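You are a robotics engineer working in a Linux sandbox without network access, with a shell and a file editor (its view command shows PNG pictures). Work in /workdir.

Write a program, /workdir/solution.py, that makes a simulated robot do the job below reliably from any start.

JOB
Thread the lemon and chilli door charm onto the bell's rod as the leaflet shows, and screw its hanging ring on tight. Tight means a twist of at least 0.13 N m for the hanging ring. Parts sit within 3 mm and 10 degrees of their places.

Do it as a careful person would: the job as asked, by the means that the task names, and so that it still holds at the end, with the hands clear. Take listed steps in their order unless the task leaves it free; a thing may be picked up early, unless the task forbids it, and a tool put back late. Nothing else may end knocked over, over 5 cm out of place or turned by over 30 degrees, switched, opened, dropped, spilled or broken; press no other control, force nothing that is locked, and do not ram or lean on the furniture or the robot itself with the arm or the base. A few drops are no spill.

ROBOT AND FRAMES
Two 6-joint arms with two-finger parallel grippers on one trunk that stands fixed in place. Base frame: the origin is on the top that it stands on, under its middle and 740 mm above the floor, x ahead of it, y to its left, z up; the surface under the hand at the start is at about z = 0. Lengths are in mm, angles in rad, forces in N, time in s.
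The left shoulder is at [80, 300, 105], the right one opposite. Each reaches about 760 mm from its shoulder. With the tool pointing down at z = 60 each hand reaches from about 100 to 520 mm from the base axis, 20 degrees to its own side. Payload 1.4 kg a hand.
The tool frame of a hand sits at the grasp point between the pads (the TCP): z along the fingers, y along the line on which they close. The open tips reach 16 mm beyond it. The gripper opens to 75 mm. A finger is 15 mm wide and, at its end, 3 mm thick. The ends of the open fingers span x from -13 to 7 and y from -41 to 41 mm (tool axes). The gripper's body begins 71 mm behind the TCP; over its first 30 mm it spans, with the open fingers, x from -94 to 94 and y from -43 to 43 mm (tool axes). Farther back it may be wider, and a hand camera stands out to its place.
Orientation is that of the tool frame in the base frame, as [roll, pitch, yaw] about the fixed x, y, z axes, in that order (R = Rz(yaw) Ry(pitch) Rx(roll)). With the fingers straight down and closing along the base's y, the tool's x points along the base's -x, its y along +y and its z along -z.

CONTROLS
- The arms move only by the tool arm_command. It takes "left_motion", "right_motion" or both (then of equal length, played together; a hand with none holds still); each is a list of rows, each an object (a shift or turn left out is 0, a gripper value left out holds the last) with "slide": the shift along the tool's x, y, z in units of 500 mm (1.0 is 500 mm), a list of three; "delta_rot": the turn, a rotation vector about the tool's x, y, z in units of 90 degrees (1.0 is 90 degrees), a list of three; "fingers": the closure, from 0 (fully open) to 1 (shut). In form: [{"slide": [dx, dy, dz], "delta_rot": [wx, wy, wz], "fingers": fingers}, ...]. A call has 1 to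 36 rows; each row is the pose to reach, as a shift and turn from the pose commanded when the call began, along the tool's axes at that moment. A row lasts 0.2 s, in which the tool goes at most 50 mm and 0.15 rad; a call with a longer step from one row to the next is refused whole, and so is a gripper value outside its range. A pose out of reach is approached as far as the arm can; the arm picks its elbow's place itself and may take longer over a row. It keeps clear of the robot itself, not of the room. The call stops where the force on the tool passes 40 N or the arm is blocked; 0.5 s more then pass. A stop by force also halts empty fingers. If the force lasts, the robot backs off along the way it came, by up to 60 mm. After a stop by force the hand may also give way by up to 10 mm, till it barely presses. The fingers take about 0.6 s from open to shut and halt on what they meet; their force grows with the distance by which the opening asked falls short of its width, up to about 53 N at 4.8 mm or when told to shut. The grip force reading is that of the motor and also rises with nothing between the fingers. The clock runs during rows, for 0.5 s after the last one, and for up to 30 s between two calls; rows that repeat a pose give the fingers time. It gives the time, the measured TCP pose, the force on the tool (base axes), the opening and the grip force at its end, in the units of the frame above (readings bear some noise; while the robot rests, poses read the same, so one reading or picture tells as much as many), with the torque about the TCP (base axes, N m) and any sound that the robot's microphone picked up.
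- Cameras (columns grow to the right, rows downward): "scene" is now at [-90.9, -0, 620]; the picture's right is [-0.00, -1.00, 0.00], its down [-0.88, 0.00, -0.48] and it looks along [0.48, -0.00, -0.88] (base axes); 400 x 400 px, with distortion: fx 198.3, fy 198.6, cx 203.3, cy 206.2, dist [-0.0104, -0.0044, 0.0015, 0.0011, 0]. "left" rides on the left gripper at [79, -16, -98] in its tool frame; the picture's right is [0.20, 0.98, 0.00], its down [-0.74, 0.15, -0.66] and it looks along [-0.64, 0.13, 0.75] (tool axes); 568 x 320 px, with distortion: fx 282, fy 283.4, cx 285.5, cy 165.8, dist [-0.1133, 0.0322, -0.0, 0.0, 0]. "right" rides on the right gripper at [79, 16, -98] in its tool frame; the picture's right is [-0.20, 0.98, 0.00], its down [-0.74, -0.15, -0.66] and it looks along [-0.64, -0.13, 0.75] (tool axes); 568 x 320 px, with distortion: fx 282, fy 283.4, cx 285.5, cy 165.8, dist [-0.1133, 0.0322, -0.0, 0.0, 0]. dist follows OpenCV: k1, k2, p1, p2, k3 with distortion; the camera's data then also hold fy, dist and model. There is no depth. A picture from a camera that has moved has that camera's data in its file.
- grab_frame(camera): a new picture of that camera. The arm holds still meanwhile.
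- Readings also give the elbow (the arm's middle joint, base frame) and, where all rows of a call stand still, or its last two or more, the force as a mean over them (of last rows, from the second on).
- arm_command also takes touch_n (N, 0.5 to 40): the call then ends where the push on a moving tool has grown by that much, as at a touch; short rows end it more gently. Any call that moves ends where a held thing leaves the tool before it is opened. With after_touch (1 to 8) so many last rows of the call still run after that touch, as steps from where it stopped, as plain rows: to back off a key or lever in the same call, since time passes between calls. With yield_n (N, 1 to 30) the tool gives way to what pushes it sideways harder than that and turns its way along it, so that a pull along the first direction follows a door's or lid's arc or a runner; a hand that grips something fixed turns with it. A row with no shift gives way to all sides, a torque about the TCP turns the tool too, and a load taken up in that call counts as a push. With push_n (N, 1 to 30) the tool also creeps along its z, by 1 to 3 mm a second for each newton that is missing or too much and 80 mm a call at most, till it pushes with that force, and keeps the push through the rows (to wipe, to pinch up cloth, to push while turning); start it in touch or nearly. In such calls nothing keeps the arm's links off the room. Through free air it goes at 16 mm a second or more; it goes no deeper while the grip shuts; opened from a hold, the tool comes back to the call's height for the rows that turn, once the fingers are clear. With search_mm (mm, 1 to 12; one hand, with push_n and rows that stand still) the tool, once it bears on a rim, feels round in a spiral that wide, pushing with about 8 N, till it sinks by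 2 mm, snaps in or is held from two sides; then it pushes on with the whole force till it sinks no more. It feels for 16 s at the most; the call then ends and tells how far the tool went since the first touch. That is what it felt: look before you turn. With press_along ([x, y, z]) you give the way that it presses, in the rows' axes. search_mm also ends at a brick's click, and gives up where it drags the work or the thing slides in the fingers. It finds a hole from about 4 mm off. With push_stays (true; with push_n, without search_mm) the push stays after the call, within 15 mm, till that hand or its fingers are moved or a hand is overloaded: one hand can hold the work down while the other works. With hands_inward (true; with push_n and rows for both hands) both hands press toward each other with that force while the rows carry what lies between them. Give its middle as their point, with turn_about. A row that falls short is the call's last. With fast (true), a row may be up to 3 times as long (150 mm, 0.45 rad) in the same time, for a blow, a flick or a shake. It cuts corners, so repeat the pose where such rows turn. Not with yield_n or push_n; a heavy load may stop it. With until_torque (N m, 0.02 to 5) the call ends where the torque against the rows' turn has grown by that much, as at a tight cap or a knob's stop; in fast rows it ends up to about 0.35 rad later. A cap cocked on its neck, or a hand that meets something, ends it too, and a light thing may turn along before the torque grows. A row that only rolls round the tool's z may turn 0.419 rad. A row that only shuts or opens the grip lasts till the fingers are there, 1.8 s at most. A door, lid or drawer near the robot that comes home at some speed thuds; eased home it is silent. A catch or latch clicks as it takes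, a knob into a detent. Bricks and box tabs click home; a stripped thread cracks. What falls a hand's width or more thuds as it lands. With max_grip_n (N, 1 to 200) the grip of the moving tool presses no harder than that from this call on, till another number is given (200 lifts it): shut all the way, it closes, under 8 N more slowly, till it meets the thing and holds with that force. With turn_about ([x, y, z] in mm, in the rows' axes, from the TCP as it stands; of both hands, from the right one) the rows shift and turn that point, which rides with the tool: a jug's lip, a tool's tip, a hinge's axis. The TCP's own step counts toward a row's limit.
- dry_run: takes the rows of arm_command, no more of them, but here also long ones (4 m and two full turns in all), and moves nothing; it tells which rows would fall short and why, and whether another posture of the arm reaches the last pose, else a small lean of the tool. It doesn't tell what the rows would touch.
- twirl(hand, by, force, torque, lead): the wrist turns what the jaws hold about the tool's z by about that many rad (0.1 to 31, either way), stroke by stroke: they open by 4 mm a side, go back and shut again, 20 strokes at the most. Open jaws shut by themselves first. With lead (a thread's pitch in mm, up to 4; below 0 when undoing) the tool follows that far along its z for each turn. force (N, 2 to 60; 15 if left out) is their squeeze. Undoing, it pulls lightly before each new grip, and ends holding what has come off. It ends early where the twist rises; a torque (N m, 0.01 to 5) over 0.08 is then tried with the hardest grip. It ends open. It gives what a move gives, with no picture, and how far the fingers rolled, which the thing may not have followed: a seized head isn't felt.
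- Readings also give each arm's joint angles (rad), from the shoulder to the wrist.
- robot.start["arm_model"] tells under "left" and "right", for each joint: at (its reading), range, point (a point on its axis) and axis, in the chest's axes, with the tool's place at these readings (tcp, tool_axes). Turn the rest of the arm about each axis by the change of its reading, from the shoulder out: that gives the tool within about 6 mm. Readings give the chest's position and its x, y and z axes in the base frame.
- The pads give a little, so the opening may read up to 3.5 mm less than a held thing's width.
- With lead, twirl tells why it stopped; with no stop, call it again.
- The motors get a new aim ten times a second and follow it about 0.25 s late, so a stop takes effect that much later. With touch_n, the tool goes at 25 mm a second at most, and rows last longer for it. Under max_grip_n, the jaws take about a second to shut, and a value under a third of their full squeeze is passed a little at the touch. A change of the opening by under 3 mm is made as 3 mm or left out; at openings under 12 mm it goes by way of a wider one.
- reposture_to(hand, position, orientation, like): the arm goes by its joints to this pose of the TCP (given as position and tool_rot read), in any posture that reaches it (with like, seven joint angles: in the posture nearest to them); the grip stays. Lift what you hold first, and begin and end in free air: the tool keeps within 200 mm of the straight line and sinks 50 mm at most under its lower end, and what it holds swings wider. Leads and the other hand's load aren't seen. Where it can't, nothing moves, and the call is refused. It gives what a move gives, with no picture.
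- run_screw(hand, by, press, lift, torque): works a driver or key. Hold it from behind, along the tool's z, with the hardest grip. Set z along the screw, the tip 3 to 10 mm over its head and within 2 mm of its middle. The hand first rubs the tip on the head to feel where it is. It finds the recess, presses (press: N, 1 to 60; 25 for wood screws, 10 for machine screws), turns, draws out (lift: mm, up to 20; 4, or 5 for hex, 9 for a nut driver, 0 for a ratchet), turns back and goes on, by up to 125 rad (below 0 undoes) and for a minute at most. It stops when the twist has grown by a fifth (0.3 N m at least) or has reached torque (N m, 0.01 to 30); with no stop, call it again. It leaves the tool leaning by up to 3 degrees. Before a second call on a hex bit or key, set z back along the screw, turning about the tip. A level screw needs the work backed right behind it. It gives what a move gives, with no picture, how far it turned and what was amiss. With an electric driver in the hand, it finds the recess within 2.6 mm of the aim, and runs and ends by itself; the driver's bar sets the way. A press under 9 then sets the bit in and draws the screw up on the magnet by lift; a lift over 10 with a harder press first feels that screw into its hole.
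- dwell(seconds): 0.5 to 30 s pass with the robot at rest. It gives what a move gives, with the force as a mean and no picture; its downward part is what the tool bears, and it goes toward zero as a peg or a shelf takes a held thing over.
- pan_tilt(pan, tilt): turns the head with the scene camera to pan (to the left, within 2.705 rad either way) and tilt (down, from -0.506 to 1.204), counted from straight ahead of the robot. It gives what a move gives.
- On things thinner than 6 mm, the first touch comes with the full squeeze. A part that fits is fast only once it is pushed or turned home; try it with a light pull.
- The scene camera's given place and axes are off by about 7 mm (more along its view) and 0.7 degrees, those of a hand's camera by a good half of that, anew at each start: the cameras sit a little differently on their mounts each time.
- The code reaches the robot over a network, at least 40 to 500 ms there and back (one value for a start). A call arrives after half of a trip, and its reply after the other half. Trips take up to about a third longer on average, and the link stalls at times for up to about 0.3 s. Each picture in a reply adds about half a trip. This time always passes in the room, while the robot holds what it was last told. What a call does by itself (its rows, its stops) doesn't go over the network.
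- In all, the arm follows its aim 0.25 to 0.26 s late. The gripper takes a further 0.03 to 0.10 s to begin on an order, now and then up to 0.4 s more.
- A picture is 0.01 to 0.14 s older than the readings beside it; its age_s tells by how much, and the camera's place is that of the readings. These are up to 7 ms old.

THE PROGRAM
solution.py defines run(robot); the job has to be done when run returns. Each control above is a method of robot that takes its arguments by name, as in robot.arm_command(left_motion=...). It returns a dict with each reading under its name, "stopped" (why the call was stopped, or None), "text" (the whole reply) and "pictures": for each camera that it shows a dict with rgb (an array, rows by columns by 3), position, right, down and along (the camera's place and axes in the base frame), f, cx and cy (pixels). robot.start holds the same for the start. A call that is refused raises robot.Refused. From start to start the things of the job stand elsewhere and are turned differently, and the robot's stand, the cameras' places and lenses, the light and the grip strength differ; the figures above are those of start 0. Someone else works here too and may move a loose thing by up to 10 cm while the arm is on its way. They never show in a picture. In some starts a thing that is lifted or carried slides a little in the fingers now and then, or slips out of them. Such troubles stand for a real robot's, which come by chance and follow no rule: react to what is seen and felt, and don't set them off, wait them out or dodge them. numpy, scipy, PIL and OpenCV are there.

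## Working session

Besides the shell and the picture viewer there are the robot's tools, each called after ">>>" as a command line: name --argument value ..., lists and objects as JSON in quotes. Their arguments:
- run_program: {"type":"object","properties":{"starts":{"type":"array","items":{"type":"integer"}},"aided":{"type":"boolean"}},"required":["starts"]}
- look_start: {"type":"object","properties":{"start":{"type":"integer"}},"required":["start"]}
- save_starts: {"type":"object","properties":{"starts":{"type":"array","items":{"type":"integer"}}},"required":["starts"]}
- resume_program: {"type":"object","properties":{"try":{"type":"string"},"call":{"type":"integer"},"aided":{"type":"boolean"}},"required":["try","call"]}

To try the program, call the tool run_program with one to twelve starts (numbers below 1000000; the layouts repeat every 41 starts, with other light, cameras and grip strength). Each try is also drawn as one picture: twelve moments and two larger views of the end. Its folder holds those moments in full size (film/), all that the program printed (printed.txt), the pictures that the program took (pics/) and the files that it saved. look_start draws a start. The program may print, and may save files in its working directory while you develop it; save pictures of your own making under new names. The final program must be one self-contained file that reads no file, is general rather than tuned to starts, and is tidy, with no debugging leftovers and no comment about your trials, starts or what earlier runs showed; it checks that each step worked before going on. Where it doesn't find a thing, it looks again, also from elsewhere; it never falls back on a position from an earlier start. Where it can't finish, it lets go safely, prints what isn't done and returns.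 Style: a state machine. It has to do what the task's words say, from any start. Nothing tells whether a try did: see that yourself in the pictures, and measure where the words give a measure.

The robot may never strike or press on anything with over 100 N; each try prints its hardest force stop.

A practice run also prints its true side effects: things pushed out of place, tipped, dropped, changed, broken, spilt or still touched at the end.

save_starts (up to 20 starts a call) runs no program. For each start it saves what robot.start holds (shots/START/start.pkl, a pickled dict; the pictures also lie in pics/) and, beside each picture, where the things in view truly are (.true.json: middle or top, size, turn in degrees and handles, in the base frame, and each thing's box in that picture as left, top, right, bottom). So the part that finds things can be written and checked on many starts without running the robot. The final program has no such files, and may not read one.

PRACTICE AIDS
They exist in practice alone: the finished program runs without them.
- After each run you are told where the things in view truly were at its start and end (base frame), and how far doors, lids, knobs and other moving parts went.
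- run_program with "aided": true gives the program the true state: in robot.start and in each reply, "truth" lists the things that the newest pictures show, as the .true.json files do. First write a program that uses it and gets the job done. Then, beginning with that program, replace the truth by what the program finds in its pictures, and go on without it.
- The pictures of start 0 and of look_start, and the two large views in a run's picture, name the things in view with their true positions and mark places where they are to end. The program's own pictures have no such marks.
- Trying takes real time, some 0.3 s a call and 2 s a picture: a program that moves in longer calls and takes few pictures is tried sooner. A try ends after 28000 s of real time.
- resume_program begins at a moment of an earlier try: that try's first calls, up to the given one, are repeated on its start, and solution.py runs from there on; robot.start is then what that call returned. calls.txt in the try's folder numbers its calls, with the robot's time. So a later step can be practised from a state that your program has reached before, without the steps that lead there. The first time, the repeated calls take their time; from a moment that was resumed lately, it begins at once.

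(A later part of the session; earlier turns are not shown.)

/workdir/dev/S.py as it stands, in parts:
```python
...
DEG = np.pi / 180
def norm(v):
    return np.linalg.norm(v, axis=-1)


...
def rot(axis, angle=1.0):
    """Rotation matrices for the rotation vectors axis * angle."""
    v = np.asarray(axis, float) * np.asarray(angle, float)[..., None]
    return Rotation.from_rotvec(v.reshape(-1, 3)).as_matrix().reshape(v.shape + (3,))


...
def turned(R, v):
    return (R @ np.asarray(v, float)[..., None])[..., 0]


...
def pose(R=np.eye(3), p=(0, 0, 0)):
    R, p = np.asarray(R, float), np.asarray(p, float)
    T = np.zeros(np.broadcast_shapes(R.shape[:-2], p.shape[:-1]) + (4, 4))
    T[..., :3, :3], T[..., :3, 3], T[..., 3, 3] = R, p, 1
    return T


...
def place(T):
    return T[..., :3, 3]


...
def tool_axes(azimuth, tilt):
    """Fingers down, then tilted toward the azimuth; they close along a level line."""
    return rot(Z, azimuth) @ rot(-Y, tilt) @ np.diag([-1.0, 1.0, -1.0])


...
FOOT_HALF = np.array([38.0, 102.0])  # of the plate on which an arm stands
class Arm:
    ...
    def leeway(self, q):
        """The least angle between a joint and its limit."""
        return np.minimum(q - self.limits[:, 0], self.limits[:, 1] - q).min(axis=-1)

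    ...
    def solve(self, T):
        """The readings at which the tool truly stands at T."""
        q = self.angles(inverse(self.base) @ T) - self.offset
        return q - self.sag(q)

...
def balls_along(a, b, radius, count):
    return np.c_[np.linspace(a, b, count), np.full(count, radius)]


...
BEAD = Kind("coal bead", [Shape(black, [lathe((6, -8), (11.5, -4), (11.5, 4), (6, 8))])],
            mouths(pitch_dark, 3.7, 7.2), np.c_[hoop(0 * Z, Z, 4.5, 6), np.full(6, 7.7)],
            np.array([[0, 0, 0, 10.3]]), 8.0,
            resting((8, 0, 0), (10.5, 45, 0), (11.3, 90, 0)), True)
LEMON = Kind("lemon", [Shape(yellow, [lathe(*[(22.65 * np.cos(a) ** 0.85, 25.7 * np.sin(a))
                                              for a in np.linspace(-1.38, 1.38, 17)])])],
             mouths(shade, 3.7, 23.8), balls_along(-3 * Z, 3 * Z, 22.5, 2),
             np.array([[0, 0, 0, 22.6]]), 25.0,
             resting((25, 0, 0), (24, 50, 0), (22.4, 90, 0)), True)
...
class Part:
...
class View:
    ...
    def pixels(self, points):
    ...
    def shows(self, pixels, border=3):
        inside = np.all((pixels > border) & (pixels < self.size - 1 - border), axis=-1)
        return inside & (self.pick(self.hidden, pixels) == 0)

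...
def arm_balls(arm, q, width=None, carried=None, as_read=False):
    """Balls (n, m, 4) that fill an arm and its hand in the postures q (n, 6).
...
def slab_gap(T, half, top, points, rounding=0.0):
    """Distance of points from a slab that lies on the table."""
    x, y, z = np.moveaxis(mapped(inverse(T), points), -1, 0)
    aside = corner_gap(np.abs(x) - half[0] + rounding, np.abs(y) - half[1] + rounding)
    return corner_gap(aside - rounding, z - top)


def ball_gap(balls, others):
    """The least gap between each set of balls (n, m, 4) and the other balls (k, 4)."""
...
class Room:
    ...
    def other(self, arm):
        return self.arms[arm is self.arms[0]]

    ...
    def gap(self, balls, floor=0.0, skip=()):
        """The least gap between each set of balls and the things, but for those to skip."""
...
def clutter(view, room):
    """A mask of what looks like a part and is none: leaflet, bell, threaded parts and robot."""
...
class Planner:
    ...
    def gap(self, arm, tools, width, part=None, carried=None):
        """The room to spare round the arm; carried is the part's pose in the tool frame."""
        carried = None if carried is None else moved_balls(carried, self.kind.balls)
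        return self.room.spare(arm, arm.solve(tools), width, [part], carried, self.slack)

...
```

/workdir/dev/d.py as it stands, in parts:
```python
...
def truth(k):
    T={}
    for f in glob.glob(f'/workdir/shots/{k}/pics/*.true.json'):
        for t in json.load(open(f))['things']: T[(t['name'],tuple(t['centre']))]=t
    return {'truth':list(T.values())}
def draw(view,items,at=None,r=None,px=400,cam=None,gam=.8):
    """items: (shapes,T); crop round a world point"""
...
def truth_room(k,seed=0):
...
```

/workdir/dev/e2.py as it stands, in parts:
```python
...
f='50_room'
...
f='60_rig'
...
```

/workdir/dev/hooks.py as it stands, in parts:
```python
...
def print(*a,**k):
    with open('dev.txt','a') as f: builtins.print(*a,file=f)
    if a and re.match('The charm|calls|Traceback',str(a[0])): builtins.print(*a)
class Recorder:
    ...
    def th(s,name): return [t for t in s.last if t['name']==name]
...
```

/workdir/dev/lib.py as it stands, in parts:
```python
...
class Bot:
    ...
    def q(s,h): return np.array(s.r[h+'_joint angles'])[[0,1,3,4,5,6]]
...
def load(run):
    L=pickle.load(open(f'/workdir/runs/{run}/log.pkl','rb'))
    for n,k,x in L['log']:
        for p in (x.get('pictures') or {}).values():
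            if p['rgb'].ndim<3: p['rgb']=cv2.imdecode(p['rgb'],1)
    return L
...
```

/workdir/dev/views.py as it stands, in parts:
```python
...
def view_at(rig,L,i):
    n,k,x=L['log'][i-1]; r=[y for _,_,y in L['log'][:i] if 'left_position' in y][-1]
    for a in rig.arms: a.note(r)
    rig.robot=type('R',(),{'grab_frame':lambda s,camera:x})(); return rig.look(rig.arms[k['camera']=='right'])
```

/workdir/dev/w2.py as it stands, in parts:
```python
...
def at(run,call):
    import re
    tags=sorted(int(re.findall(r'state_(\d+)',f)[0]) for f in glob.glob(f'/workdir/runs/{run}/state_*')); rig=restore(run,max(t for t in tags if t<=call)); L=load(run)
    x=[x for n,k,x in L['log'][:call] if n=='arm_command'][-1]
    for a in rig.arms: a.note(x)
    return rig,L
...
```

```bash
cd /workdir && ls runs/038_start254 runs/038_start254/film | head -40; ls shots | head -50; cat dev/d.py dev/views.py dev/t10.py
```

```text
runs/038_start254:
calls.txt
dev.txt
film
film.png
log.pkl
pics
printed.txt
sheet0.png
solution.py
state_1043.pkl
state_1092.pkl
state_1143.pkl
state_1197.pkl
state_1252.pkl
state_1299.pkl
state_130.pkl
state_1355.pkl
state_177.pkl
state_229.pkl
state_281.pkl
state_333.pkl
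state_36.pkl
state_381.pkl
state_433.pkl
state_486.pkl
state_49.pkl
state_537.pkl
state_587.pkl
state_639.pkl
state_691.pkl
state_738.pkl
state_76.pkl
state_789.pkl
state_841.pkl
state_874.pkl
state_938.pkl
state_990.pkl

runs/038_start254/film:
0
1
10
11
12
13
14
15
16
17
18
19
2
20
21
22
23
24
25
26
27
28
29
3
30
31
32
33
34
35
36
37
38
39
4
40
41
42
43
5
6
7
8
9
from S import *
import S,pickle,time,json,glob
from lib import show,load,th,ths
np.set_printoptions(precision=2,suppress=True,linewidth=170)
def start(k): return pickle.load(open(f'/workdir/shots/{k}/start.pkl','rb'))
def truth(k):
    T={}
    for f in glob.glob(f'/workdir/shots/{k}/pics/*.true.json'):
        for t in json.load(open(f))['things']: T[(t['name'],tuple(t['centre']))]=t
    return {'truth':list(T.values())}
def draw(view,items,at=None,r=None,px=400,cam=None,gam=.8):
    """items: (shapes,T); crop round a world point"""
    old=view.pose
    if cam is not None: view.pose=cam
    im=(255*np.clip(view.image*.6,0,1)**gam).astype(np.uint8)
    im[view.hidden>0]=im[view.hidden>0]*[1,.8,1]
    if at is None: o=np.zeros(2);k=px/400*1.0; im=cv2.resize(im,None,fx=k,fy=k,interpolation=cv2.INTER_CUBIC)
    else:
        c=view.pixels(np.array(at,float)); rr=r*view.scale(np.array(at,float)); k=px/(2*rr); o=c-rr
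        im=cv2.warpAffine(im,np.array([[k,0,(.5-o[0])*k-.5],[0,k,(.5-o[1])*k-.5]]),(px,px),flags=cv2.INTER_CUBIC)
    for shapes,T in items:
        for sh in shapes:
            p,u,n=view.outline(sh,T)
            if not len(p): continue
            m,c=view.edges(u,n,sh.colour,2)
            for a,cc,mm in zip((u-o+.5)*k-.5,c,m): cv2.circle(im,tuple(int(v) for v in np.rint(a*4)),3,(0,255,255) if cc>.25 and abs(mm)<1.2 else (255,0,255),-1,cv2.LINE_AA,2)
    view.pose=old
    return im
def fitshape(make,x0,sd,sets,iters=(6,5,4,3,3,2,2,2),say=True):
    """make(x)->shapes; sets: list of (body,views). joint fit of the shape by numeric differences"""
    x0=np.array(x0,float); x=x0.copy(); sd=np.broadcast_to(sd,x.shape)*1.
    for reach in iters:
        shapes=make(x); D=[[ (b.corners-a.corners)/1e-3 for a,b in zip(shapes,make(x+1e-3*e))] for e in np.eye(len(x))]
        H=np.diag(sd**-2); g=-(x-x0)/sd**2; res=[]
        for body,views in sets:
            body.shapes=shapes; cams=fit([body],views,(reach,reach)); n=len(x)+6+6*len(views)
            A=np.zeros((n,n));b=np.zeros(n); pr=np.r_[np.zeros(len(x)),body.spread**-2,np.concatenate([v.spread**-2 for v in views])]
            aw=np.r_[np.zeros(len(x)),step_between(body.guess,body.pose),np.concatenate([step_between(v.pose,c) for v,c in zip(views,cams)])]
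            for k,(v,c) in enumerate(zip(views,cams)):
                old=v.pose; v.pose=c
                for si,sh in enumerate(shapes):
                    p,u,nn=v.outline(sh,body.pose)
                    if not len(p): continue
                    m,cl=v.edges(u,nn,sh.colour,reach); pull=v.pull(p,nn); C=mapped(body.pose,sh.corners); fl=v.flat(C)
                    hs=[pc[cv2.convexHull((fl[pc]*v.focal).astype(np.float32),returnPoints=False)[:,0]] for pc in sh.pieces]
                    a=np.concatenate(hs);bb=np.concatenate([np.roll(h,-1) for h in hs]); e=C[bb]-C[a]
                    t=np.clip(dot(p[:,None]-C[a],e)/(dot(e,e)+1e-12),0,1); j=norm(C[a]+t[...,None]*e-p[:,None]).argmin(1); t=t[np.arange(len(p)),j][:,None]
                    r=np.zeros((len(p),n))
                    for i in range(len(x)): r[:,i]=dot((D[i][si][a[j]]*(1-t)+D[i][si][bb[j]]*t)@axes(body.pose).T,pull)
                    r[:,len(x):len(x)+6]=np.c_[pull,np.cross(p-place(body.pose),pull)]; r[:,len(x)+6+6*k:len(x)+12+6*k]=-np.c_[pull,np.cross(p-place(c),pull)]
                    w=cl/(1+(m/(.5*reach))**2)**2; A+=(r.T*w)@r; b+=r.T@(w*m); res+=list(m[cl>.3])
                v.pose=old
            A+=np.diag(pr); b-=pr*aw; m=len(x); K=np.linalg.solve(A[m:,m:],np.c_[A[m:,:m],b[m:]])
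            H+=A[:m,:m]-A[:m,m:]@K[:,:m]; g+=b[:m]-A[:m,m:]@K[:,m]
        x+=np.linalg.solve(H,g)
    if say: print('x',x,'\nsd',np.sqrt(np.diag(np.linalg.inv(H))),'medres',np.median(np.abs(res)).round(2),'support',np.mean([b.support for b,_ in sets]).round(2))
    return x
def shots(run):
    """[(camera, picture, readings)] of a recorded run"""
    L=load(run); r=L['start']; out=[]
    for i,(n,k,x) in enumerate(L['log']):
        if n=='grab_frame': out.append((k['camera'],x['pictures'][k['camera']],r,i+1,x.get('truth')))
        elif 'left_position' in x: r=x
    return L['start'],out
class Replay:
    class Refused(Exception): pass
    def __init__(s,run,strict=True):
        L=load(run); s.start=L['start']; s.log=L['log']; s.i=0; s.strict=strict; s.last=s.start.get('truth')
    def __getattr__(s,n):
        def g(**k):
            if s.i>=len(s.log): raise SystemExit('end of log')
            a,b,r=s.log[s.i]; s.i+=1
            if a!=n: raise SystemExit(f'diverged at {s.i}: {n} vs {a}')
            if r.get('truth'): s.last=r['truth']
            return r
        return g
def calibrated(run):
    """rig with calibration from the stored sightings, and its hand views"""
    data=[d for d in pickle.load(open('/workdir/dev/sight.pkl','rb')) if d[0]==run]; rig=Rig(Replay(run)); st,sh=shots(run)
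    p=[p for c,p,*_ in sh if c=='scene'][-1]; find_furniture(View(p,camera_pose(p),rig.gains['scene']),rig.room,rig.rng)
    calibrate(rig.room,[Sighting(rig.arms[d[1]=='right'],d[2],None,d[3],d[4]) for d in data]); V=[]
    for cam,p,r,i,_ in sh:
        if cam=='scene': continue
        for a in rig.arms: a.note(r)
        a=rig.arms[cam=='right']; rig.robot=type('R',(),{'grab_frame':lambda s,camera:{'pictures':{cam:p}}})(); V.append(rig.look(a))
    return rig,V
NAMES={'coal bead':'coal bead','lemon':'resin lemon','green chilli':'resin chilli','red chilli':'resin chilli','hanging ring':'hanging ring'}
CENTRE={'coal bead':[0,0,0],'lemon':[0,0,0],'green chilli':[3.6,2.,0],'red chilli':[3.6,2.,0],'hanging ring':[0,0,14.6]}
def versus(part,T):
    k=part.kind; c=mapped(part.pose,CENTRE[k.name]); ts=th(T,NAMES[k.name])
    if not ts: return f'{k.name[:5]} {c.round(0)} ?'
    t=min(ts,key=lambda t:norm(c-t['centre'])); tilt=np.arccos(part.pose[2,2])/DEG
    s=f"{k.name[:5]} {part.score:.2f} {(c-t['centre']).round(1)} tilt {tilt:.0f}/{t['tilt']}"
    if not k.round: s+=f" yaw {wrap(heading(part.pose[:3,0])-t['yaw']*DEG)/DEG:.0f}"
    return s
class Stub:
    Refused=Exception
    def __init__(s,k): s.start=start(k)
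def flat(t): return pose(rot(Z,t['yaw']*DEG),[*t['centre'][:2],0])
def truth_room(k,seed=0):
    rig=Rig(Stub(k)); room=rig.room; T=truth(k); rng=np.random.default_rng(seed)
    room.block=room.rod=flat(th(T,'threading block')[0]); room.board=flat(th(T,'lemon board')[0]); room.tray=flat(th(T,'chilli tray')[0]); room.leaflet=flat(th(T,'charm leaflet')[0]); room.seen[:]=True; room.choose_parking()
    for name,kind in(('coal bead',BEAD),('resin lemon',LEMON)):
        for t in th(T,name): room.loose.append(Part(kind,pose(rot(Z,rng.uniform(0,7))@rot(X,t['tilt']*DEG),t['centre'])))
    for t in th(T,'hanging ring'):
        P=pose(rot(Z,t['yaw']*DEG)@rot(X,t['tilt']*DEG),t['centre'])@pose(p=-14.6*Z); room.loose.append(Part(RING,P))
    for t in th(T,'resin chilli'):
        l=mapped(inverse(room.tray),t['centre']); isred=t['centre'][2]>10 and min(abs(l[1]-2),abs(l[1]-45))<6
        room.loose.append(Part(RED if isred else GREEN,pose(rot(Z,t['yaw']*DEG),t['centre'])@pose(p=-np.array(CENTRE['red chilli']))))
    return rig
def azt(T): return f"az{heading(T[:3,1])/DEG-90:.0f} t{np.arctan2(-T[2,0],-T[2,2])/DEG:.0f} r{np.arcsin(T[2,1])/DEG:.0f}"
def rig_from(run,tag,k):
    import os
    src=open('/workdir/dev/hooks.py').read(); ns=dict(vars(S)); exec(src[src.index('def restore'):src.index('def quick')],ns); ns['pickle']=pickle
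    return ns['restore'](Stub(k),f'/workdir/runs/{run}/state_{tag}.pkl')
from d import *
import re,os
def finds(run,kindname):
    """(rig, views, truth list) for each FIND of a kind in a run"""
    k=int(run.split('start')[1]); d=f'/workdir/runs/{run}'; tags=sorted(int(re.findall(r'state_(\d+)',f)[0]) for f in glob.glob(d+'/state_*'))
    rig=rig_from(run,tags[0],k%41); L=load(run); Ls=open(d+('/dev.txt' if os.path.exists(d+'/dev.txt') else '/printed.txt')).read().splitlines(); prev=0
    for j,l in enumerate(Ls):
        m=re.match(r' *\d+ #(\d+) (\w+)',l)
        if not m: continue
        n=int(m.group(1))
        if m.group(2)=='find' and re.search(kindname,l+(Ls[j+1] if 'FAILED' in l else '')):
            V=[view_at(rig,L,i) for i in range(prev+1,n+1) if L['log'][i-1][0]=='grab_frame']
            yield rig,n,l,V,L['log'][n-1][2].get('truth')
        prev=n
def view_at(rig,L,i):
    n,k,x=L['log'][i-1]; r=[y for _,_,y in L['log'][:i] if 'left_position' in y][-1]
    for a in rig.arms: a.note(r)
    rig.robot=type('R',(),{'grab_frame':lambda s,camera:x})(); return rig.look(rig.arms[k['camera']=='right'])
from d import *
import sys
def watchable(rig,arm,part,g,d,w):
    room=rig.room; arm.load,arm.grasp,arm.width=part,inverse(g),w; q0=arm.q; tool=d.top@g; arm.q=arm.solve(shifted(tool,-24*d.top[:3,1] if part.kind in CHILLIES else 4*Z)); o=[]
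    rig.set_opening=lambda *a:None; rig.travel=lambda a,q,**k:o.append((a,q))
    try:
        Hands(rig,None).post_watcher(arm,shifted(tool,np.linspace(0,-d.depth,3)[:,None]*Z)); a,q=o[0]; tip=mapped(room.rod,ROD_TOP*Z); s=tip-place(a.tool(q)@a.lens)
        r=f"W{abs(wrap(heading(s)-heading(tip-place(tool@arm.lens))))/DEG:.0f}"
    except Setback: r='NO WATCH'
    arm.load,arm.q,arm.width=None,q0,75; return r
def plan(rig,step,c):
    room=rig.room; kind=step.kind
    for p in c: p.pose=shifted(p.pose,np.clip(room.depth_of(p),-2,3.5)*Z)
    t=time.time(); P=Planner(room,step); part,(m,r)=max(((p,P.pick_for_rod(p)) for p in c),key=lambda x:x[1][0]); s=f' {kind.name[:1]}'
    for it in range(5):
        if r is not None and r.cost<3: break
        for part in c:
            for sl in(0,.35,.7,1):
                m2,r2=P.pick_for_table(part,sl)
                if r2: s+=f' SLACK{sl}'*(sl>0); break
            if r2: break
        if r2 is None: r=None; break
        r=r2; m,d=P.set_down(r.arm,part,inverse(r.frame)@r.way[-1],r.width,P.rest_places(part)); s+=f' via {r.arm.name[0]} {azt(r.way[-1])} w{r.width:.0f}+{r.opening-r.width:.0f}' if V or r.opening-r.width<9 or abs(r.way[-1][2,1])>.2 or m2<-7 else '+'
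        if d is None: s+=' PUT AWAY'; part.pose=shifted(part.pose,([400,-420*np.sign(-part.pose[1,3]),0]-place(part.pose))*[1,1,0])
        else: part.pose=d.frame; part.pose=levelled(part); s+=f' >{azt(d.way[-1])}'*V
        c=[part]; m,r=P.pick_for_rod(part)
    if r is None: s+=' NO PLAN'
    else:
        g=inverse(r.frame)@r.way[-1]; d=P.descent(r.arm,g,r.width,.01)
        if V or r.opening-r.width<9: s+=f' {r.arm.name[0]} {azt(r.way[-1])} w{r.width:.0f}+{r.opening-r.width:.0f}'
        w=watchable(rig,r.arm,part,g,d,r.width) if d.top is not None else 'LOST'
        if w[0]!='W' or not 45<int(w[1:])<135: s+=' '+w
    return part,s+f' [{time.time()-t:.0f}s]'*(time.time()-t>40)
V=0
if __name__=='__main__':
  for k in map(int,sys.argv[1:]):
    rig=truth_room(k); room=rig.room; s=f'{k}:'
    for step in STEPS:
        c=[p for p in room.loose if p.kind is step.kind]; on=Part(step.kind,room.on_rod(step.seat,step.yaw or 0))
        if c: part,x=plan(rig,step,c); s+=x; room.loose.remove(part)
        room.threaded.append(on)
    print(s,flush=True)
```

```bash
cd /workdir/dev && cat > w6.py <<'E'
from w2 import *
L=load('038_start251'); n,k,x=L['log'][329]
print({a:b for a,b in x.items() if a not in('truth','pictures')})
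rig,L=at('038_start251',329); a=rig.arms[0]
print(a.limits.T)
print(a.q)
E
python w6.py; grep -n "#3[0-9][0-9] " -A2 ../runs/038_start251/dev.txt | head -20
```

```text
{'stopped': None, 't': 964.7, 'left_position': [162.9, 195.9, 298.8], 'left_tool_rot': [-2.642, 1.22, 2.932], 'left_wrist_force': [-0.7, -0.7, 4.0], 'left_wrist_torque': [0.07, 0.1, 0.02], 'left_width': 74.6, 'left_gripper_force': 0.1, 'left_joint angles': [1.45, -1.133, 0.0, 2.016, 1.084, 2.244, 0.429], 'left_elbow': [33.9, 516.9, 216.9], 'left hand out of reach, approached as far as the arm can': "row 2 (row 2: the arm can't take that pose from this posture; short by 5.0 mm and 0.035 rad)", 'right_position': [216.7, 81.9, 232.9], 'right_tool_rot': [-3.133, 0.584, -1.726], 'right_wrist_force': [0.6, 0.5, -0.3], 'right_wrist_torque': [-0.03, -0.01, 0.0], 'right_width': 16.0, 'right_gripper_force': 22.5, 'right_joint angles': [1.15, 0.255, 0.0, 1.157, 1.159, 1.435, -0.222], 'right_elbow': [94.9, -221.1, 361.0], "left joints allow a turn about the tool's z of": [0.0, -0.175], 'chest position': [0.1, 0.1, 105.0], 'chest axes': [[1.0, 0.0, 0.0], [0.0, 1.0, 0.0], [0.0, 0.0, 1.0]], 'head pan, tilt': [0.271, 1.052]}
[[-2.58 -1.54  0.39 -1.54  0.23 -2.06]
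 [ 3.02  2.06  3.05  1.54  2.91  2.06]]
[ 1.23 -1.07  2.01  1.07  2.17  0.38]
59:  895 #307 pick [23s cpu 0] w 16.3 green [ 361. -111.   70.] err [-0.5  0.3 -0.4] tilt 2/0 yaw 2
60:  915 #313 lay_down [20s cpu 0] 
61:  928 #317 find [12s cpu 4] green [ 380. -285.    7.] err [-4.  -0.6  0.1] tilt 0/0 yaw 3 0.90 right az91 t30 r0 w17+16
62:  948 #324 pick [20s cpu 0] w 16.0 green [ 383. -309.   63.] err [-0.4 -2.7 -2.8] tilt 4/3 yaw 1
63:  965 #330 line_up FAILED l w74.6 F[-0.7 -0.7  4. ] q[ 1.53 -1.12  2.01  1.11  2.32  0.47] 
64-LINE_UP: the left arm was stopped: left hand out of reach, approached as far as the arm can
65:  965 #330 recover FAILED l w74.6 F[-0.7 -0.7  4. ] q[ 1.53 -1.12  2.01  1.11  2.32  0.47] 
66-RECOVER: a straight move is out of the left arm's reach
67:  965 #330 recover FAILED l w74.6 F[-0.7 -0.7  4. ] q[ 1.53 -1.12  2.01  1.11  2.32  0.47] 
68-RECOVER: a straight move is out of the left arm's reach
69:  965 #330 recover FAILED l w74.6 F[-0.7 -0.7  4. ] q[ 1.53 -1.12  2.01  1.11  2.32  0.47] 
70-RECOVER: a straight move is out of the left arm's reach
71:  965 #330 recover FAILED l w74.6 F[-0.7 -0.7  4. ] q[ 1.53 -1.12  2.01  1.11  2.32  0.47] 
72-RECOVER: a straight move is out of the left arm's reach
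73:  965 #330 recover FAILED l w74.6 F[-0.7 -0.7  4. ] q[ 1.53 -1.12  2.01  1.11  2.32  0.47] 
74-RECOVER: a straight move is out of the left arm's reach
75:  965 #330 recover FAILED l w74.6 F[-0.7 -0.7  4. ] q[ 1.53 -1.12  2.01  1.11  2.32  0.47] 
76-RECOVER: a straight move is out of the left arm's reach
77:  965 #330 recover FAILED l w74.6 F[-0.7 -0.7  4. ] q[ 1.53 -1.12  2.01  1.11  2.32  0.47] 
78-RECOVER: a straight move is out of the left arm's reach
```

>>> look_start --start 8

```text
t: 0.0
left_position: [396.5, 296.7, 122.2]
left_tool_rot: [-3.138, -0.026, -3.141]
left_wrist_force: [0.7, 0.8, -0.1]
left_wrist_torque: [-0.01, 0.0, 0.01]
left_width: 75.1
left_gripper_force: 0.1
left_joint angles: [0.007, 0.454, 0.0, 1.283, 1.431, 1.567, 0.007]
left_elbow: [196.1, 299.1, 342.1]
right_position: [397.8, -296.7, 114.9]
right_tool_rot: [3.136, -0.021, -3.14]
right_wrist_force: [0.4, 0.8, -0.2]
right_wrist_torque: [0.0, -0.03, -0.03]
right_width: 75.1
right_gripper_force: 0.1
right_joint angles: [0.007, 0.449, 0.0, 1.316, 1.396, 1.566, 0.003]
right_elbow: [194.9, -299.0, 343.0]
chest position: [-0.0, 0.1, 105.2]
chest axes: [[1.0, 0.0, 0.0], [0.0, 1.0, 0.0], [0.0, 0.0, 1.0]]
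head pan, tilt: [0.271, 0.944]
pictures: runs/039_start8/pics/000_scene.png, runs/039_start8/pics/000_right.png, runs/039_start8/pics/000_left.png
```

View /workdir/runs/039_start8/pics/000_scene.png

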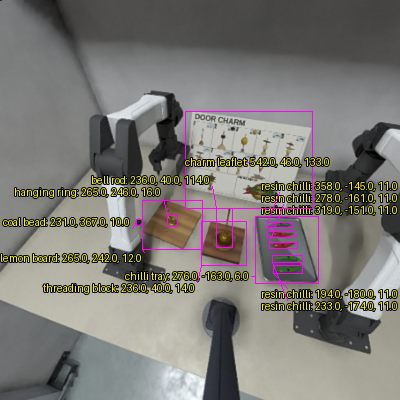

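View /workdir/runs/038_start254/film.png

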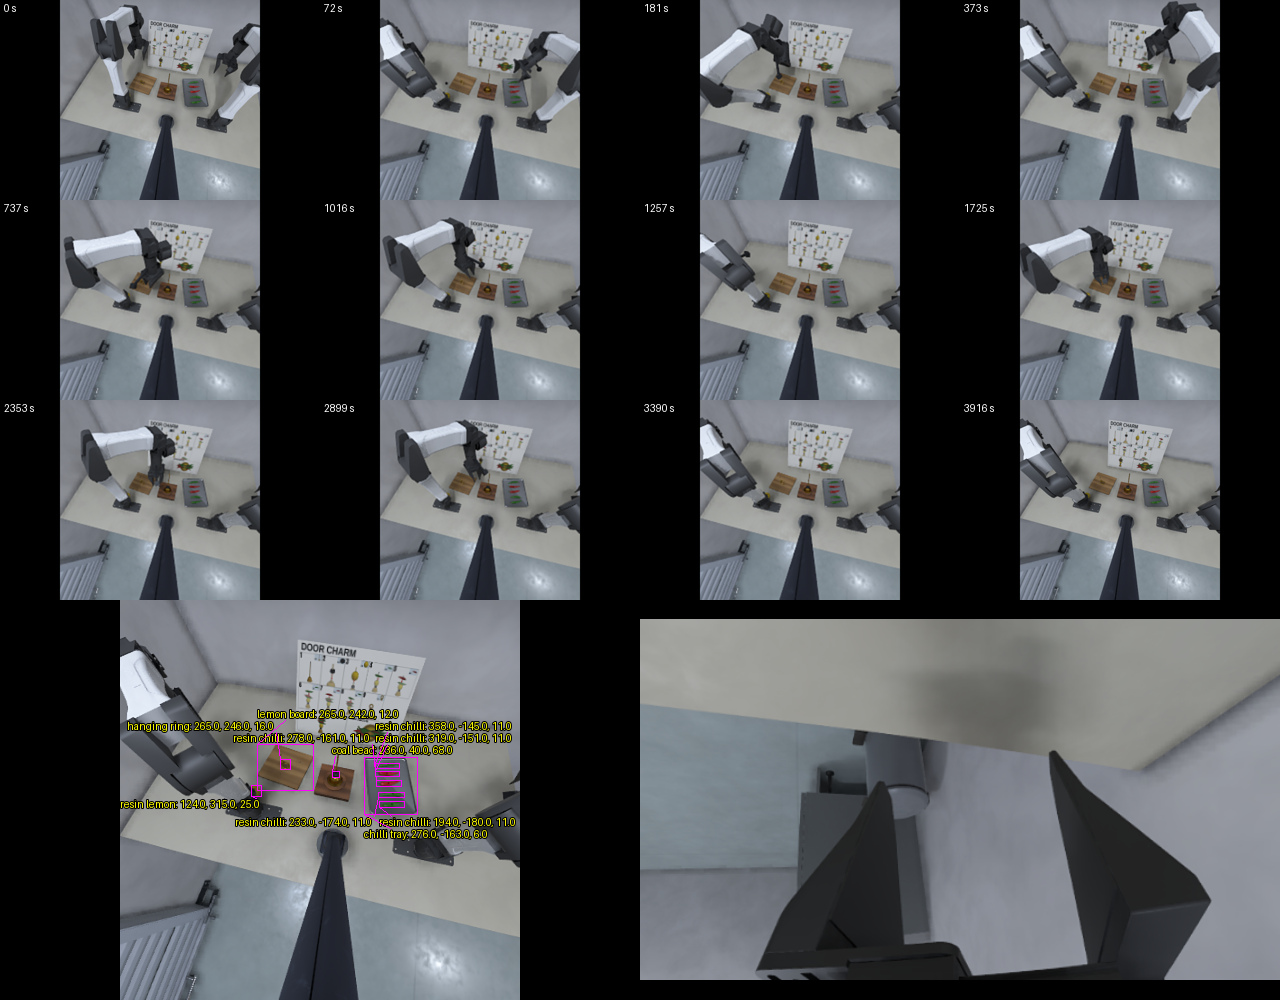

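```bash
cd /workdir/dev && cat > w7.py <<'E'
from w2 import *
from views import view_at
rig=truth_room(8); a=rig.arms[0]; print(a.point, a.axis)
for k in range(41):
    T=truth(k); f=lambda n:[t['centre'] for t in th(T,n)]
    print(k,'lemon',f('resin lemon'),'bead',f('coal bead'),'ring',f('hanging ring'),'board',f('lemon board'))
L=load('038_start254'); ims=[]
seen=[i+1 for i,(n,k,x) in enumerate(L['log']) if n=='grab_frame' and k['camera']!='scene' and any(t['name']=='resin lemon' for t in x.get('truth') or [])]
print(len(seen),seen[:30],[t['centre'] for t in L['log'][seen[0]-1][2]['truth'] if t['name']=='resin lemon'])
E
python w7.py
```

```text
[[ 60.  300.1  64.3]
 [ 80.  299.9 105.2]
 [195.5 299.1 342.6]
 [447.1 297.3 361.4]
 [484.6 297.  286.4]
 [444.1 297.2 252.1]] [[ 0.    0.   -1.  ]
 [ 0.01  1.    0.  ]
 [ 0.01  1.    0.  ]
 [ 0.01  1.    0.  ]
 [ 1.   -0.01 -0.03]
 [ 0.03  0.    1.  ]]
0 lemon [[250.0, 259.0, 35.0]] bead [[378.0, 241.0, 10.0]] ring [[338.0, 200.0, 8.0]] board [[246.0, 190.0, 12.0]]
1 lemon [[277.0, 304.0, 35.0]] bead [[340.0, 339.0, 18.0]] ring [[252.0, 211.0, 16.0]] board [[273.0, 294.0, 12.0]]
2 lemon [[179.0, 467.0, 24.0]] bead [[312.0, 365.0, 18.0]] ring [[189.0, 207.0, 15.0]] board [[246.0, 290.0, 12.0]]
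3 lemon [[158.0, 153.0, 35.0]] bead [[32.0, 125.0, 18.0]] ring [[122.0, 43.0, 16.0]] board [[110.0, 96.0, 12.0]]
4 lemon [[244.0, 307.0, 35.0]] bead [[374.0, 258.0, 18.0]] ring [[241.0, 229.0, 9.0]] board [[322.0, 263.0, 12.0]]
5 lemon [[230.0, 484.0, 22.0]] bead [[246.0, 227.0, 18.0]] ring [[177.0, 245.0, 13.0]] board [[257.0, 289.0, 12.0]]
6 lemon [[420.0, 298.0, 22.0]] bead [[250.0, 366.0, 18.0]] ring [[346.0, 198.0, 10.0]] board [[296.0, 290.0, 12.0]]
7 lemon [[292.0, 421.0, 35.0]] bead [[264.0, 326.0, 18.0]] ring [[213.0, 300.0, 13.0]] board [[296.0, 340.0, 12.0]]
8 lemon [] bead [[231.0, 367.0, 10.0]] ring [[265.0, 246.0, 16.0]] board [[265.0, 242.0, 12.0]]
9 lemon [[349.0, 298.0, 35.0]] bead [[309.0, 218.0, 18.0]] ring [[205.0, 186.0, 8.0]] board [[292.0, 231.0, 12.0]]
10 lemon [[228.0, 185.0, 35.0]] bead [[229.0, 249.0, 18.0]] ring [[190.0, 96.0, 11.0]] board [[246.0, 190.0, 12.0]]
11 lemon [[296.0, 373.0, 35.0]] bead [[306.0, 294.0, 18.0]] ring [[177.0, 198.0, 8.0]] board [[249.0, 294.0, 12.0]]
12 lemon [[440.0, 227.0, 22.0]] bead [[251.0, 171.0, 18.0]] ring [[313.0, 103.0, 9.0]] board [[241.0, 192.0, 12.0]]
13 lemon [[287.0, 266.0, 35.0]] bead [[385.0, 175.0, 10.0]] ring [[235.0, 142.0, 16.0]] board [[292.0, 203.0, 12.0]]
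14 lemon [[488.0, 296.0, 22.0]] bead [[222.0, 335.0, 11.0]] ring [[333.0, 325.0, 12.0]] board [[299.0, 237.0, 12.0]]
15 lemon [[413.0, 352.0, 22.0]] bead [[239.0, 316.0, 18.0]] ring [[149.0, 306.0, 14.0]] board [[236.0, 284.0, 12.0]]
16 lemon [[365.0, 337.0, 35.0]] bead [] ring [[211.0, 272.0, 12.0]] board [[300.0, 342.0, 12.0]]
17 lemon [[251.0, 170.0, 35.0]] bead [[308.0, 283.0, 18.0]] ring [[326.0, 329.0, 12.0]] board [[292.0, 245.0, 12.0]]
18 lemon [[362.0, 210.0, 35.0]] bead [[314.0, 126.0, 18.0]] ring [[333.0, 41.0, 6.0]] board [[296.0, 140.0, 12.0]]
19 lemon [[310.0, 270.0, 35.0]] bead [[265.0, 179.0, 18.0]] ring [[230.0, 296.0, 16.0]] board [[241.0, 250.0, 12.0]]
20 lemon [[348.0, 326.0, 35.0]] bead [] ring [[285.0, 426.0, 9.0]] board [[281.0, 328.0, 12.0]]
21 lemon [[309.0, 271.0, 35.0]] bead [[214.0, 297.0, 18.0]] ring [[157.0, 260.0, 12.0]] board [[250.0, 244.0, 12.0]]
22 lemon [[373.0, 270.0, 35.0]] bead [[285.0, 190.0, 18.0]] ring [[383.0, 187.0, 16.0]] board [[306.0, 237.0, 12.0]]
23 lemon [[281.0, 325.0, 35.0]] bead [] ring [[210.0, 268.0, 9.0]] board [[296.0, 340.0, 12.0]]
24 lemon [[313.0, 410.0, 35.0]] bead [] ring [[221.0, 271.0, 16.0]] board [[288.0, 342.0, 12.0]]
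25 lemon [[311.0, 314.0, 35.0]] bead [[251.0, 313.0, 18.0]] ring [[315.0, 180.0, 16.0]] board [[298.0, 235.0, 12.0]]
26 lemon [[360.0, 298.0, 35.0]] bead [[272.0, 322.0, 18.0]] ring [[371.0, 208.0, 14.0]] board [[295.0, 259.0, 12.0]]
27 lemon [] bead [[266.0, 264.0, 18.0]] ring [[363.0, 237.0, 12.0]] board [[277.0, 240.0, 12.0]]
28 lemon [[375.0, 107.0, 22.0]] bead [[178.0, 182.0, 10.0]] ring [[271.0, 191.0, 16.0]] board [[296.0, 240.0, 12.0]]
29 lemon [[259.0, 154.0, 35.0]] bead [[202.0, 332.0, 11.0]] ring [[337.0, 277.0, 16.0]] board [[285.0, 237.0, 12.0]]
30 lemon [[306.0, 187.0, 35.0]] bead [[377.0, 173.0, 18.0]] ring [[261.0, 113.0, 11.0]] board [[287.0, 213.0, 12.0]]
31 lemon [[294.0, 257.0, 35.0]] bead [[372.0, 374.0, 8.0]] ring [[290.0, 146.0, 8.0]] board [[296.0, 240.0, 12.0]]
32 lemon [[347.0, 472.0, 22.0]] bead [] ring [[224.0, 203.0, 15.0]] board [[269.0, 283.0, 12.0]]
33 lemon [[288.0, 288.0, 35.0]] bead [[231.0, 184.0, 18.0]] ring [[308.0, 183.0, 16.0]] board [[295.0, 252.0, 12.0]]
34 lemon [[295.0, 259.0, 35.0]] bead [[286.0, 182.0, 18.0]] ring [[242.0, 187.0, 16.0]] board [[296.0, 240.0, 12.0]]
35 lemon [[285.0, 215.0, 35.0]] bead [[323.0, 131.0, 18.0]] ring [[212.0, 245.0, 16.0]] board [[253.0, 172.0, 12.0]]
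36 lemon [[308.0, 222.0, 35.0]] bead [[203.0, 218.0, 18.0]] ring [[325.0, 333.0, 9.0]] board [[240.0, 250.0, 12.0]]
37 lemon [[299.0, 128.0, 35.0]] bead [[387.0, 91.0, 10.0]] ring [[309.0, 267.0, 16.0]] board [[305.0, 193.0, 12.0]]
38 lemon [[281.0, 197.0, 35.0]] bead [[377.0, 185.0, 11.0]] ring [[221.0, 175.0, 16.0]] board [[276.0, 252.0, 12.0]]
39 lemon [[348.0, 190.0, 35.0]] bead [[216.0, 120.0, 10.0]] ring [[212.0, 186.0, 9.0]] board [[297.0, 218.0, 12.0]]
40 lemon [[168.0, 247.0, 35.0]] bead [[223.0, 331.0, 11.0]] ring [[332.0, 149.0, 6.0]] board [[236.0, 238.0, 12.0]]
604 [5, 7, 9, 12, 14, 16, 18, 20, 23, 25, 28, 30, 33, 36, 39, 41, 43, 45, 47, 49, 53, 57, 60, 64, 65, 67, 68, 76, 78, 81] [[124.0, 315.0, 25.0]]
```

```bash
cd /workdir/dev && cat > w7.py <<'E'
from w2 import *
from views import view_at
run='038_start254'; rig,L=at(run,76); room=rig.room
print([t for t in L['log'][4][2]['truth'] if t['name']=='resin lemon'])
P=np.array([124,315,25.]); ims=[]
for i,(n,k,x) in enumerate(L['log'][:400],1):
    if n=='grab_frame' and k['camera']!='scene':
        v=view_at(rig,L,i)
        if v.shows(v.pixels(P),15) and (P-place(v.pose))@v.pose[:3,2]>0:
            v.hidden|=clutter(v,room); im=draw(v,[],P,100,300); cv2.putText(im,f'{i} {k["camera"][0]} d{norm(P-place(v.pose)):.0f}',(3,13),0,.45,(255,0,0),1); ims.append(im)
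print(len(ims)); ims=ims[:12]; ims+=[ims[0]*0]*(-len(ims)%4)
cv2.imwrite('v.png',np.vstack([np.hstack(ims[i:i+4]) for i in range(0,len(ims),4)])[...,::-1])
E
python w7.py
```

```text
[{'name': 'resin lemon', 'centre': [124.0, 315.0, 25.0], 'size': [45.0, 45.0, 50.0], 'yaw': 75.0, 'tilt': 155, 'foot_top_z': [-8.0, 59.0]}]
149
```

View /workdir/dev/v.png

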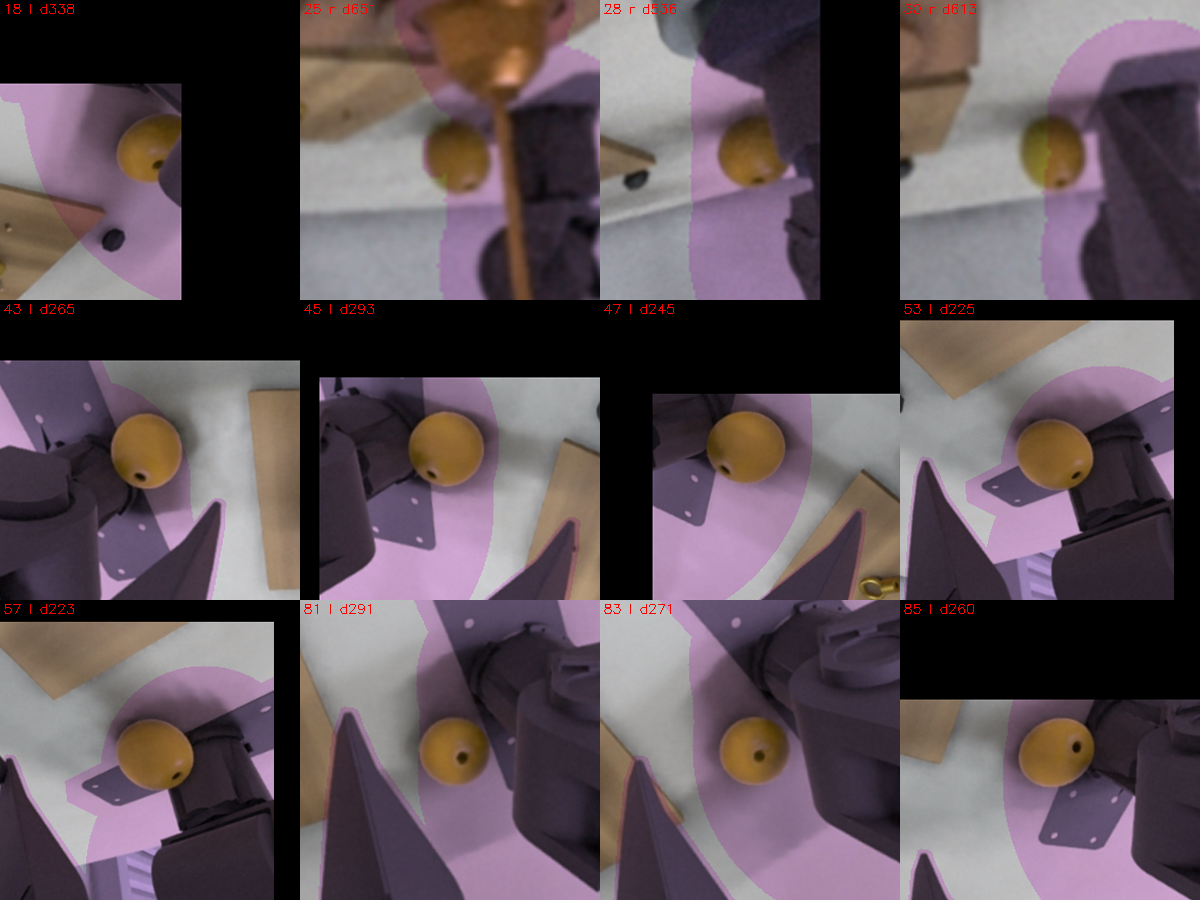

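```bash
cd /workdir/dev && cat why.py | head -30; cat > w8.py <<'E'
from d import *
rig=truth_room(8); room=rig.room; room.loose=[p for p in room.loose if p.kind is not BEAD]
part=Part(LEMON,pose(rot(Z,-20*DEG)@rot(X,25*DEG),[124,315,25])); room.loose.append(part)
for arm in room.arms:
  print(arm.name); rows=[]
  for az in range(0,360,10):
    for t in range(-80,85,5):
        R=tool_axes(az*DEG,t*DEG); T=pose(R,place(part.pose)-turned(R,[-2,0,8.])); q=arm.solve(T)[None]
        if arm.leeway(q)[0]<0.03: continue
        B=arm_balls(arm,q,55); other=room.other(arm)
        own,oth=(balls_along(*e.point[:2],59,2) for e in(arm,other))
        up=(norm(B[:,15:,None,:3]-B[:,None,:4,:3])-B[:,15:,3:]-40).min()
        L=room.arms[0]
        g=[ball_gap(B[:,12:],own)[0],up,(slab_gap(L.foot,FOOT_HALF,67,B[:,12:,:3])-B[:,12:,3]).min(),ball_gap(B,oth)[0],room.gap(B,0,[part])[0]]
        rows.append((min(g),az,t,arm.leeway(q)[0],g,q[0]))
  for r in sorted(rows,key=lambda r:-r[0])[:14]: print(r[1:3],round(r[3],2),np.round(r[4]),r[5])
E
python w8.py
```

```text
from d import *
import collections
def culprit(room,arm,T,width,part,carried=None):
    q=arm.solve(T); balls=arm_balls(arm,q,width,carried); tips=mapped(arm.tool(q),12*Z)[:,None]
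    balls[...,3]+=np.clip(0.06*(norm(balls[...,:3]-tips)-width/2),.4,10); p=balls[...,:3]; r=balls[...,3]; x,y,z=np.moveaxis(p,-1,0); G={}
    G['floor']=z; G['trunk']=np.hypot(x+15,y)-50; G['leaf']=room.leaflet_gap(p)-6; G['wall']=610-x; G['block']=slab_gap(room.block,BLOCK_HALF,BLOCK_TOP,p); G['board']=slab_gap(room.board,BOARD_HALF,BOARD_TOP,p)
    G['tray']=slab_gap(room.tray,TRAY_HALF,TRAY_FLOOR,p); G['rim']=np.maximum(slab_gap(room.tray,TRAY_HALF,TRAY_RIM,p),-slab_gap(room.tray,TRAY_HALF-8,999,p))
    G['foot']=np.minimum.reduce([slab_gap(pose(p=a.point[0]*[1,1,0]),np.array(h),t,p) for a in room.arms for h,t in(([38,102],22),([42,48],70))])
    G={k:(v-r).min() for k,v in G.items()}; G['own']=room.robot_gap(arm,arm_balls(arm,q,width,carried,True),room.other(arm).parked).min()-9
    G['rod']=ball_gap(balls,np.vstack([moved_balls(room.rod,ROD_BALLS),moved_balls(room.block,BELL_BALLS)]+[t.balls() for t in room.threaded])).min()
    G['peg']=ball_gap(balls,moved_balls(room.board,PEG_BALLS)).min()
    o=[t.balls() for t in room.loose if t is not part]
    if o: G['loose']=ball_gap(balls,np.vstack(o)).min()
    return {k:round(float(v),1) for k,v in G.items() if v<=0}
def why(P,part,most=8):
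    room=P.room; T=part.pose
    if P.kind.round: T=pose(rot(Z,heading(T[:3,2])+np.pi/2)@rot(X,angle_between(Z,T[:3,2])),place(T))
    frames=T@look_alikes(P.kind,24); tools=frames[:,None]@P.grips.tool; out=[]
    for arm in room.arms:
        m=P.low_merit(arm,tools)
        for f,g in best_first(m,1500):
            w=P.grips.width[g]; ok=0; G=shifted(tools[f,g],4*Z)[None]; c=culprit(room,arm,G,w+5,part); s=ball_gap(moved_balls(G,hand_balls(arm.side,w+3)),part.balls())[0]; c.update({'self':round(s,1)} if s<-.3 else {})
            out.append((1 if ok else min([0,*c.values()]),arm.name,azt(tools[f,g]),w,'OK' if ok else c))
    out.sort(key=lambda o:-o[0]); print(len(out),'candidates',sum(o[-1]=='OK' for o in out),'ok')
    for nm in('left','right'):
        for o in [o for o in out if o[1]==nm][:most//2]: print('   ',*o[1:])
if __name__=='__main__':
  for k,at,s in((35,[120,-203],4),(35,[181,-244],4),(34,[194,-242],6),(14,[488,296],1),(0,[338,200],7)):
    rig=truth_room(k); room=rig.room; p=min(room.loose,key=lambda p:norm(place(p.pose)[:2]-at)); print(k,at,end=' ')
    room.threaded=[Part(t.kind,room.on_rod(t.seat,t.yaw or 0)) for t in STEPS[:s]]
left
(40, -25) 0.33 [ -6.  -6.  -2. 999.  -6.] [-0.53 -0.11  2.48  1.2   1.5   0.16]
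(40, -30) 0.32 [ -1.  -6.  -2. 999.  -6.] [-0.54 -0.01  2.45  1.22  1.49  0.14]
(40, -45) 0.25 [  1.  -2.  -2. 999.  -6.] [-0.56  0.29  2.35  1.28  1.47  0.1 ]
(40, -35) 0.3 [  2.  -5.  -2. 999.  -6.] [-0.55  0.09  2.42  1.24  1.48  0.13]
(40, -40) 0.28 [  2.  -4.  -2. 999.  -6.] [-0.55  0.19  2.38  1.26  1.48  0.11]
(50, -20) 0.35 [ -6.   3.  -4. 999.  -8.] [-0.62 -0.24  2.53  1.19  1.48  0.24]
(50, -25) 0.34 [ -4.   2.  -4. 999.  -8.] [-0.64 -0.13  2.5   1.2   1.47  0.21]
(50, -30) 0.32 [ -3.   1.  -4. 999.  -8.] [-0.65 -0.03  2.47  1.21  1.46  0.19]
(50, -45) 0.26 [ -2.   2.  -4. 999.  -8.] [-0.68  0.28  2.37  1.27  1.44  0.14]
(50, -35) 0.3 [ -2.   0.  -4. 999.  -8.] [-0.66  0.08  2.44  1.23  1.45  0.17]
(50, -40) 0.28 [ -2.   1.  -4. 999.  -8.] [-0.67  0.18  2.4   1.25  1.44  0.15]
(30, -40) 0.27 [  6.  -8.   1. 999.  -6.] [-0.43  0.2   2.37  1.26  1.51  0.07]
(40, -20) 0.35 [-10.  -5.  -2. 999.  -6.] [-0.51 -0.22  2.52  1.19  1.51  0.18]
(60, -30) 0.33 [ -8.   7.  -7. 999. -10.] [-0.77 -0.05  2.49  1.21  1.43  0.24]
right
(140, 65) 0.33 [999. 267.   0. -32. -34.] [ 1.26  1.09  0.83  0.53  0.57 -0.81]
(130, 70) 0.41 [999. 272.  -2. -31. -38.] [ 1.26  0.92  1.27 -0.05  0.65 -0.5 ]
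(130, 65) 0.47 [999. 271.  -2. -38. -34.] [ 1.28  0.94  1.17  0.15  0.71 -0.57]
(120, 70) 0.59 [999. 268.  -4. -39. -36.] [ 1.29  0.84  1.46 -0.27  0.83 -0.34]
(140, 60) 0.25 [999. 262.   0. -39. -21.] [ 1.27  1.16  0.64  0.73  0.64 -0.87]
(120, 65) 0.63 [999. 269.  -4. -45. -24.] [ 1.31  0.85  1.37 -0.08  0.87 -0.4 ]
(130, 60) 0.53 [999. 269.  -2. -45. -21.] [ 1.29  0.96  1.05  0.34  0.77 -0.64]
(140, 70) 0.26 [999. 272.   0. -24. -46.] [ 1.24  1.06  0.97  0.32  0.5  -0.73]
(110, 70) 0.79 [999. 263. -12. -46. -36.] [ 1.33  0.79  1.59 -0.41  1.02 -0.22]
(130, 75) 0.37 [999. 272.  -2. -24. -47.] [ 1.25  0.93  1.36 -0.26  0.6  -0.4 ]
(120, 75) 0.56 [999. 265.  -4. -32. -47.] [ 1.28  0.86  1.53 -0.46  0.79 -0.27]
(110, 75) 0.76 [999. 259. -11. -39. -47.] [ 1.32  0.8   1.65 -0.59  1.   -0.17]
(100, 75) 0.87 [999. 255. -22. -47. -47.] [ 1.37  0.77  1.73 -0.67  1.21 -0.1 ]
(140, 75) 0.2 [999. 276.   0. -17. -51.] [ 1.23  1.04  1.09  0.08  0.43 -0.61]
```

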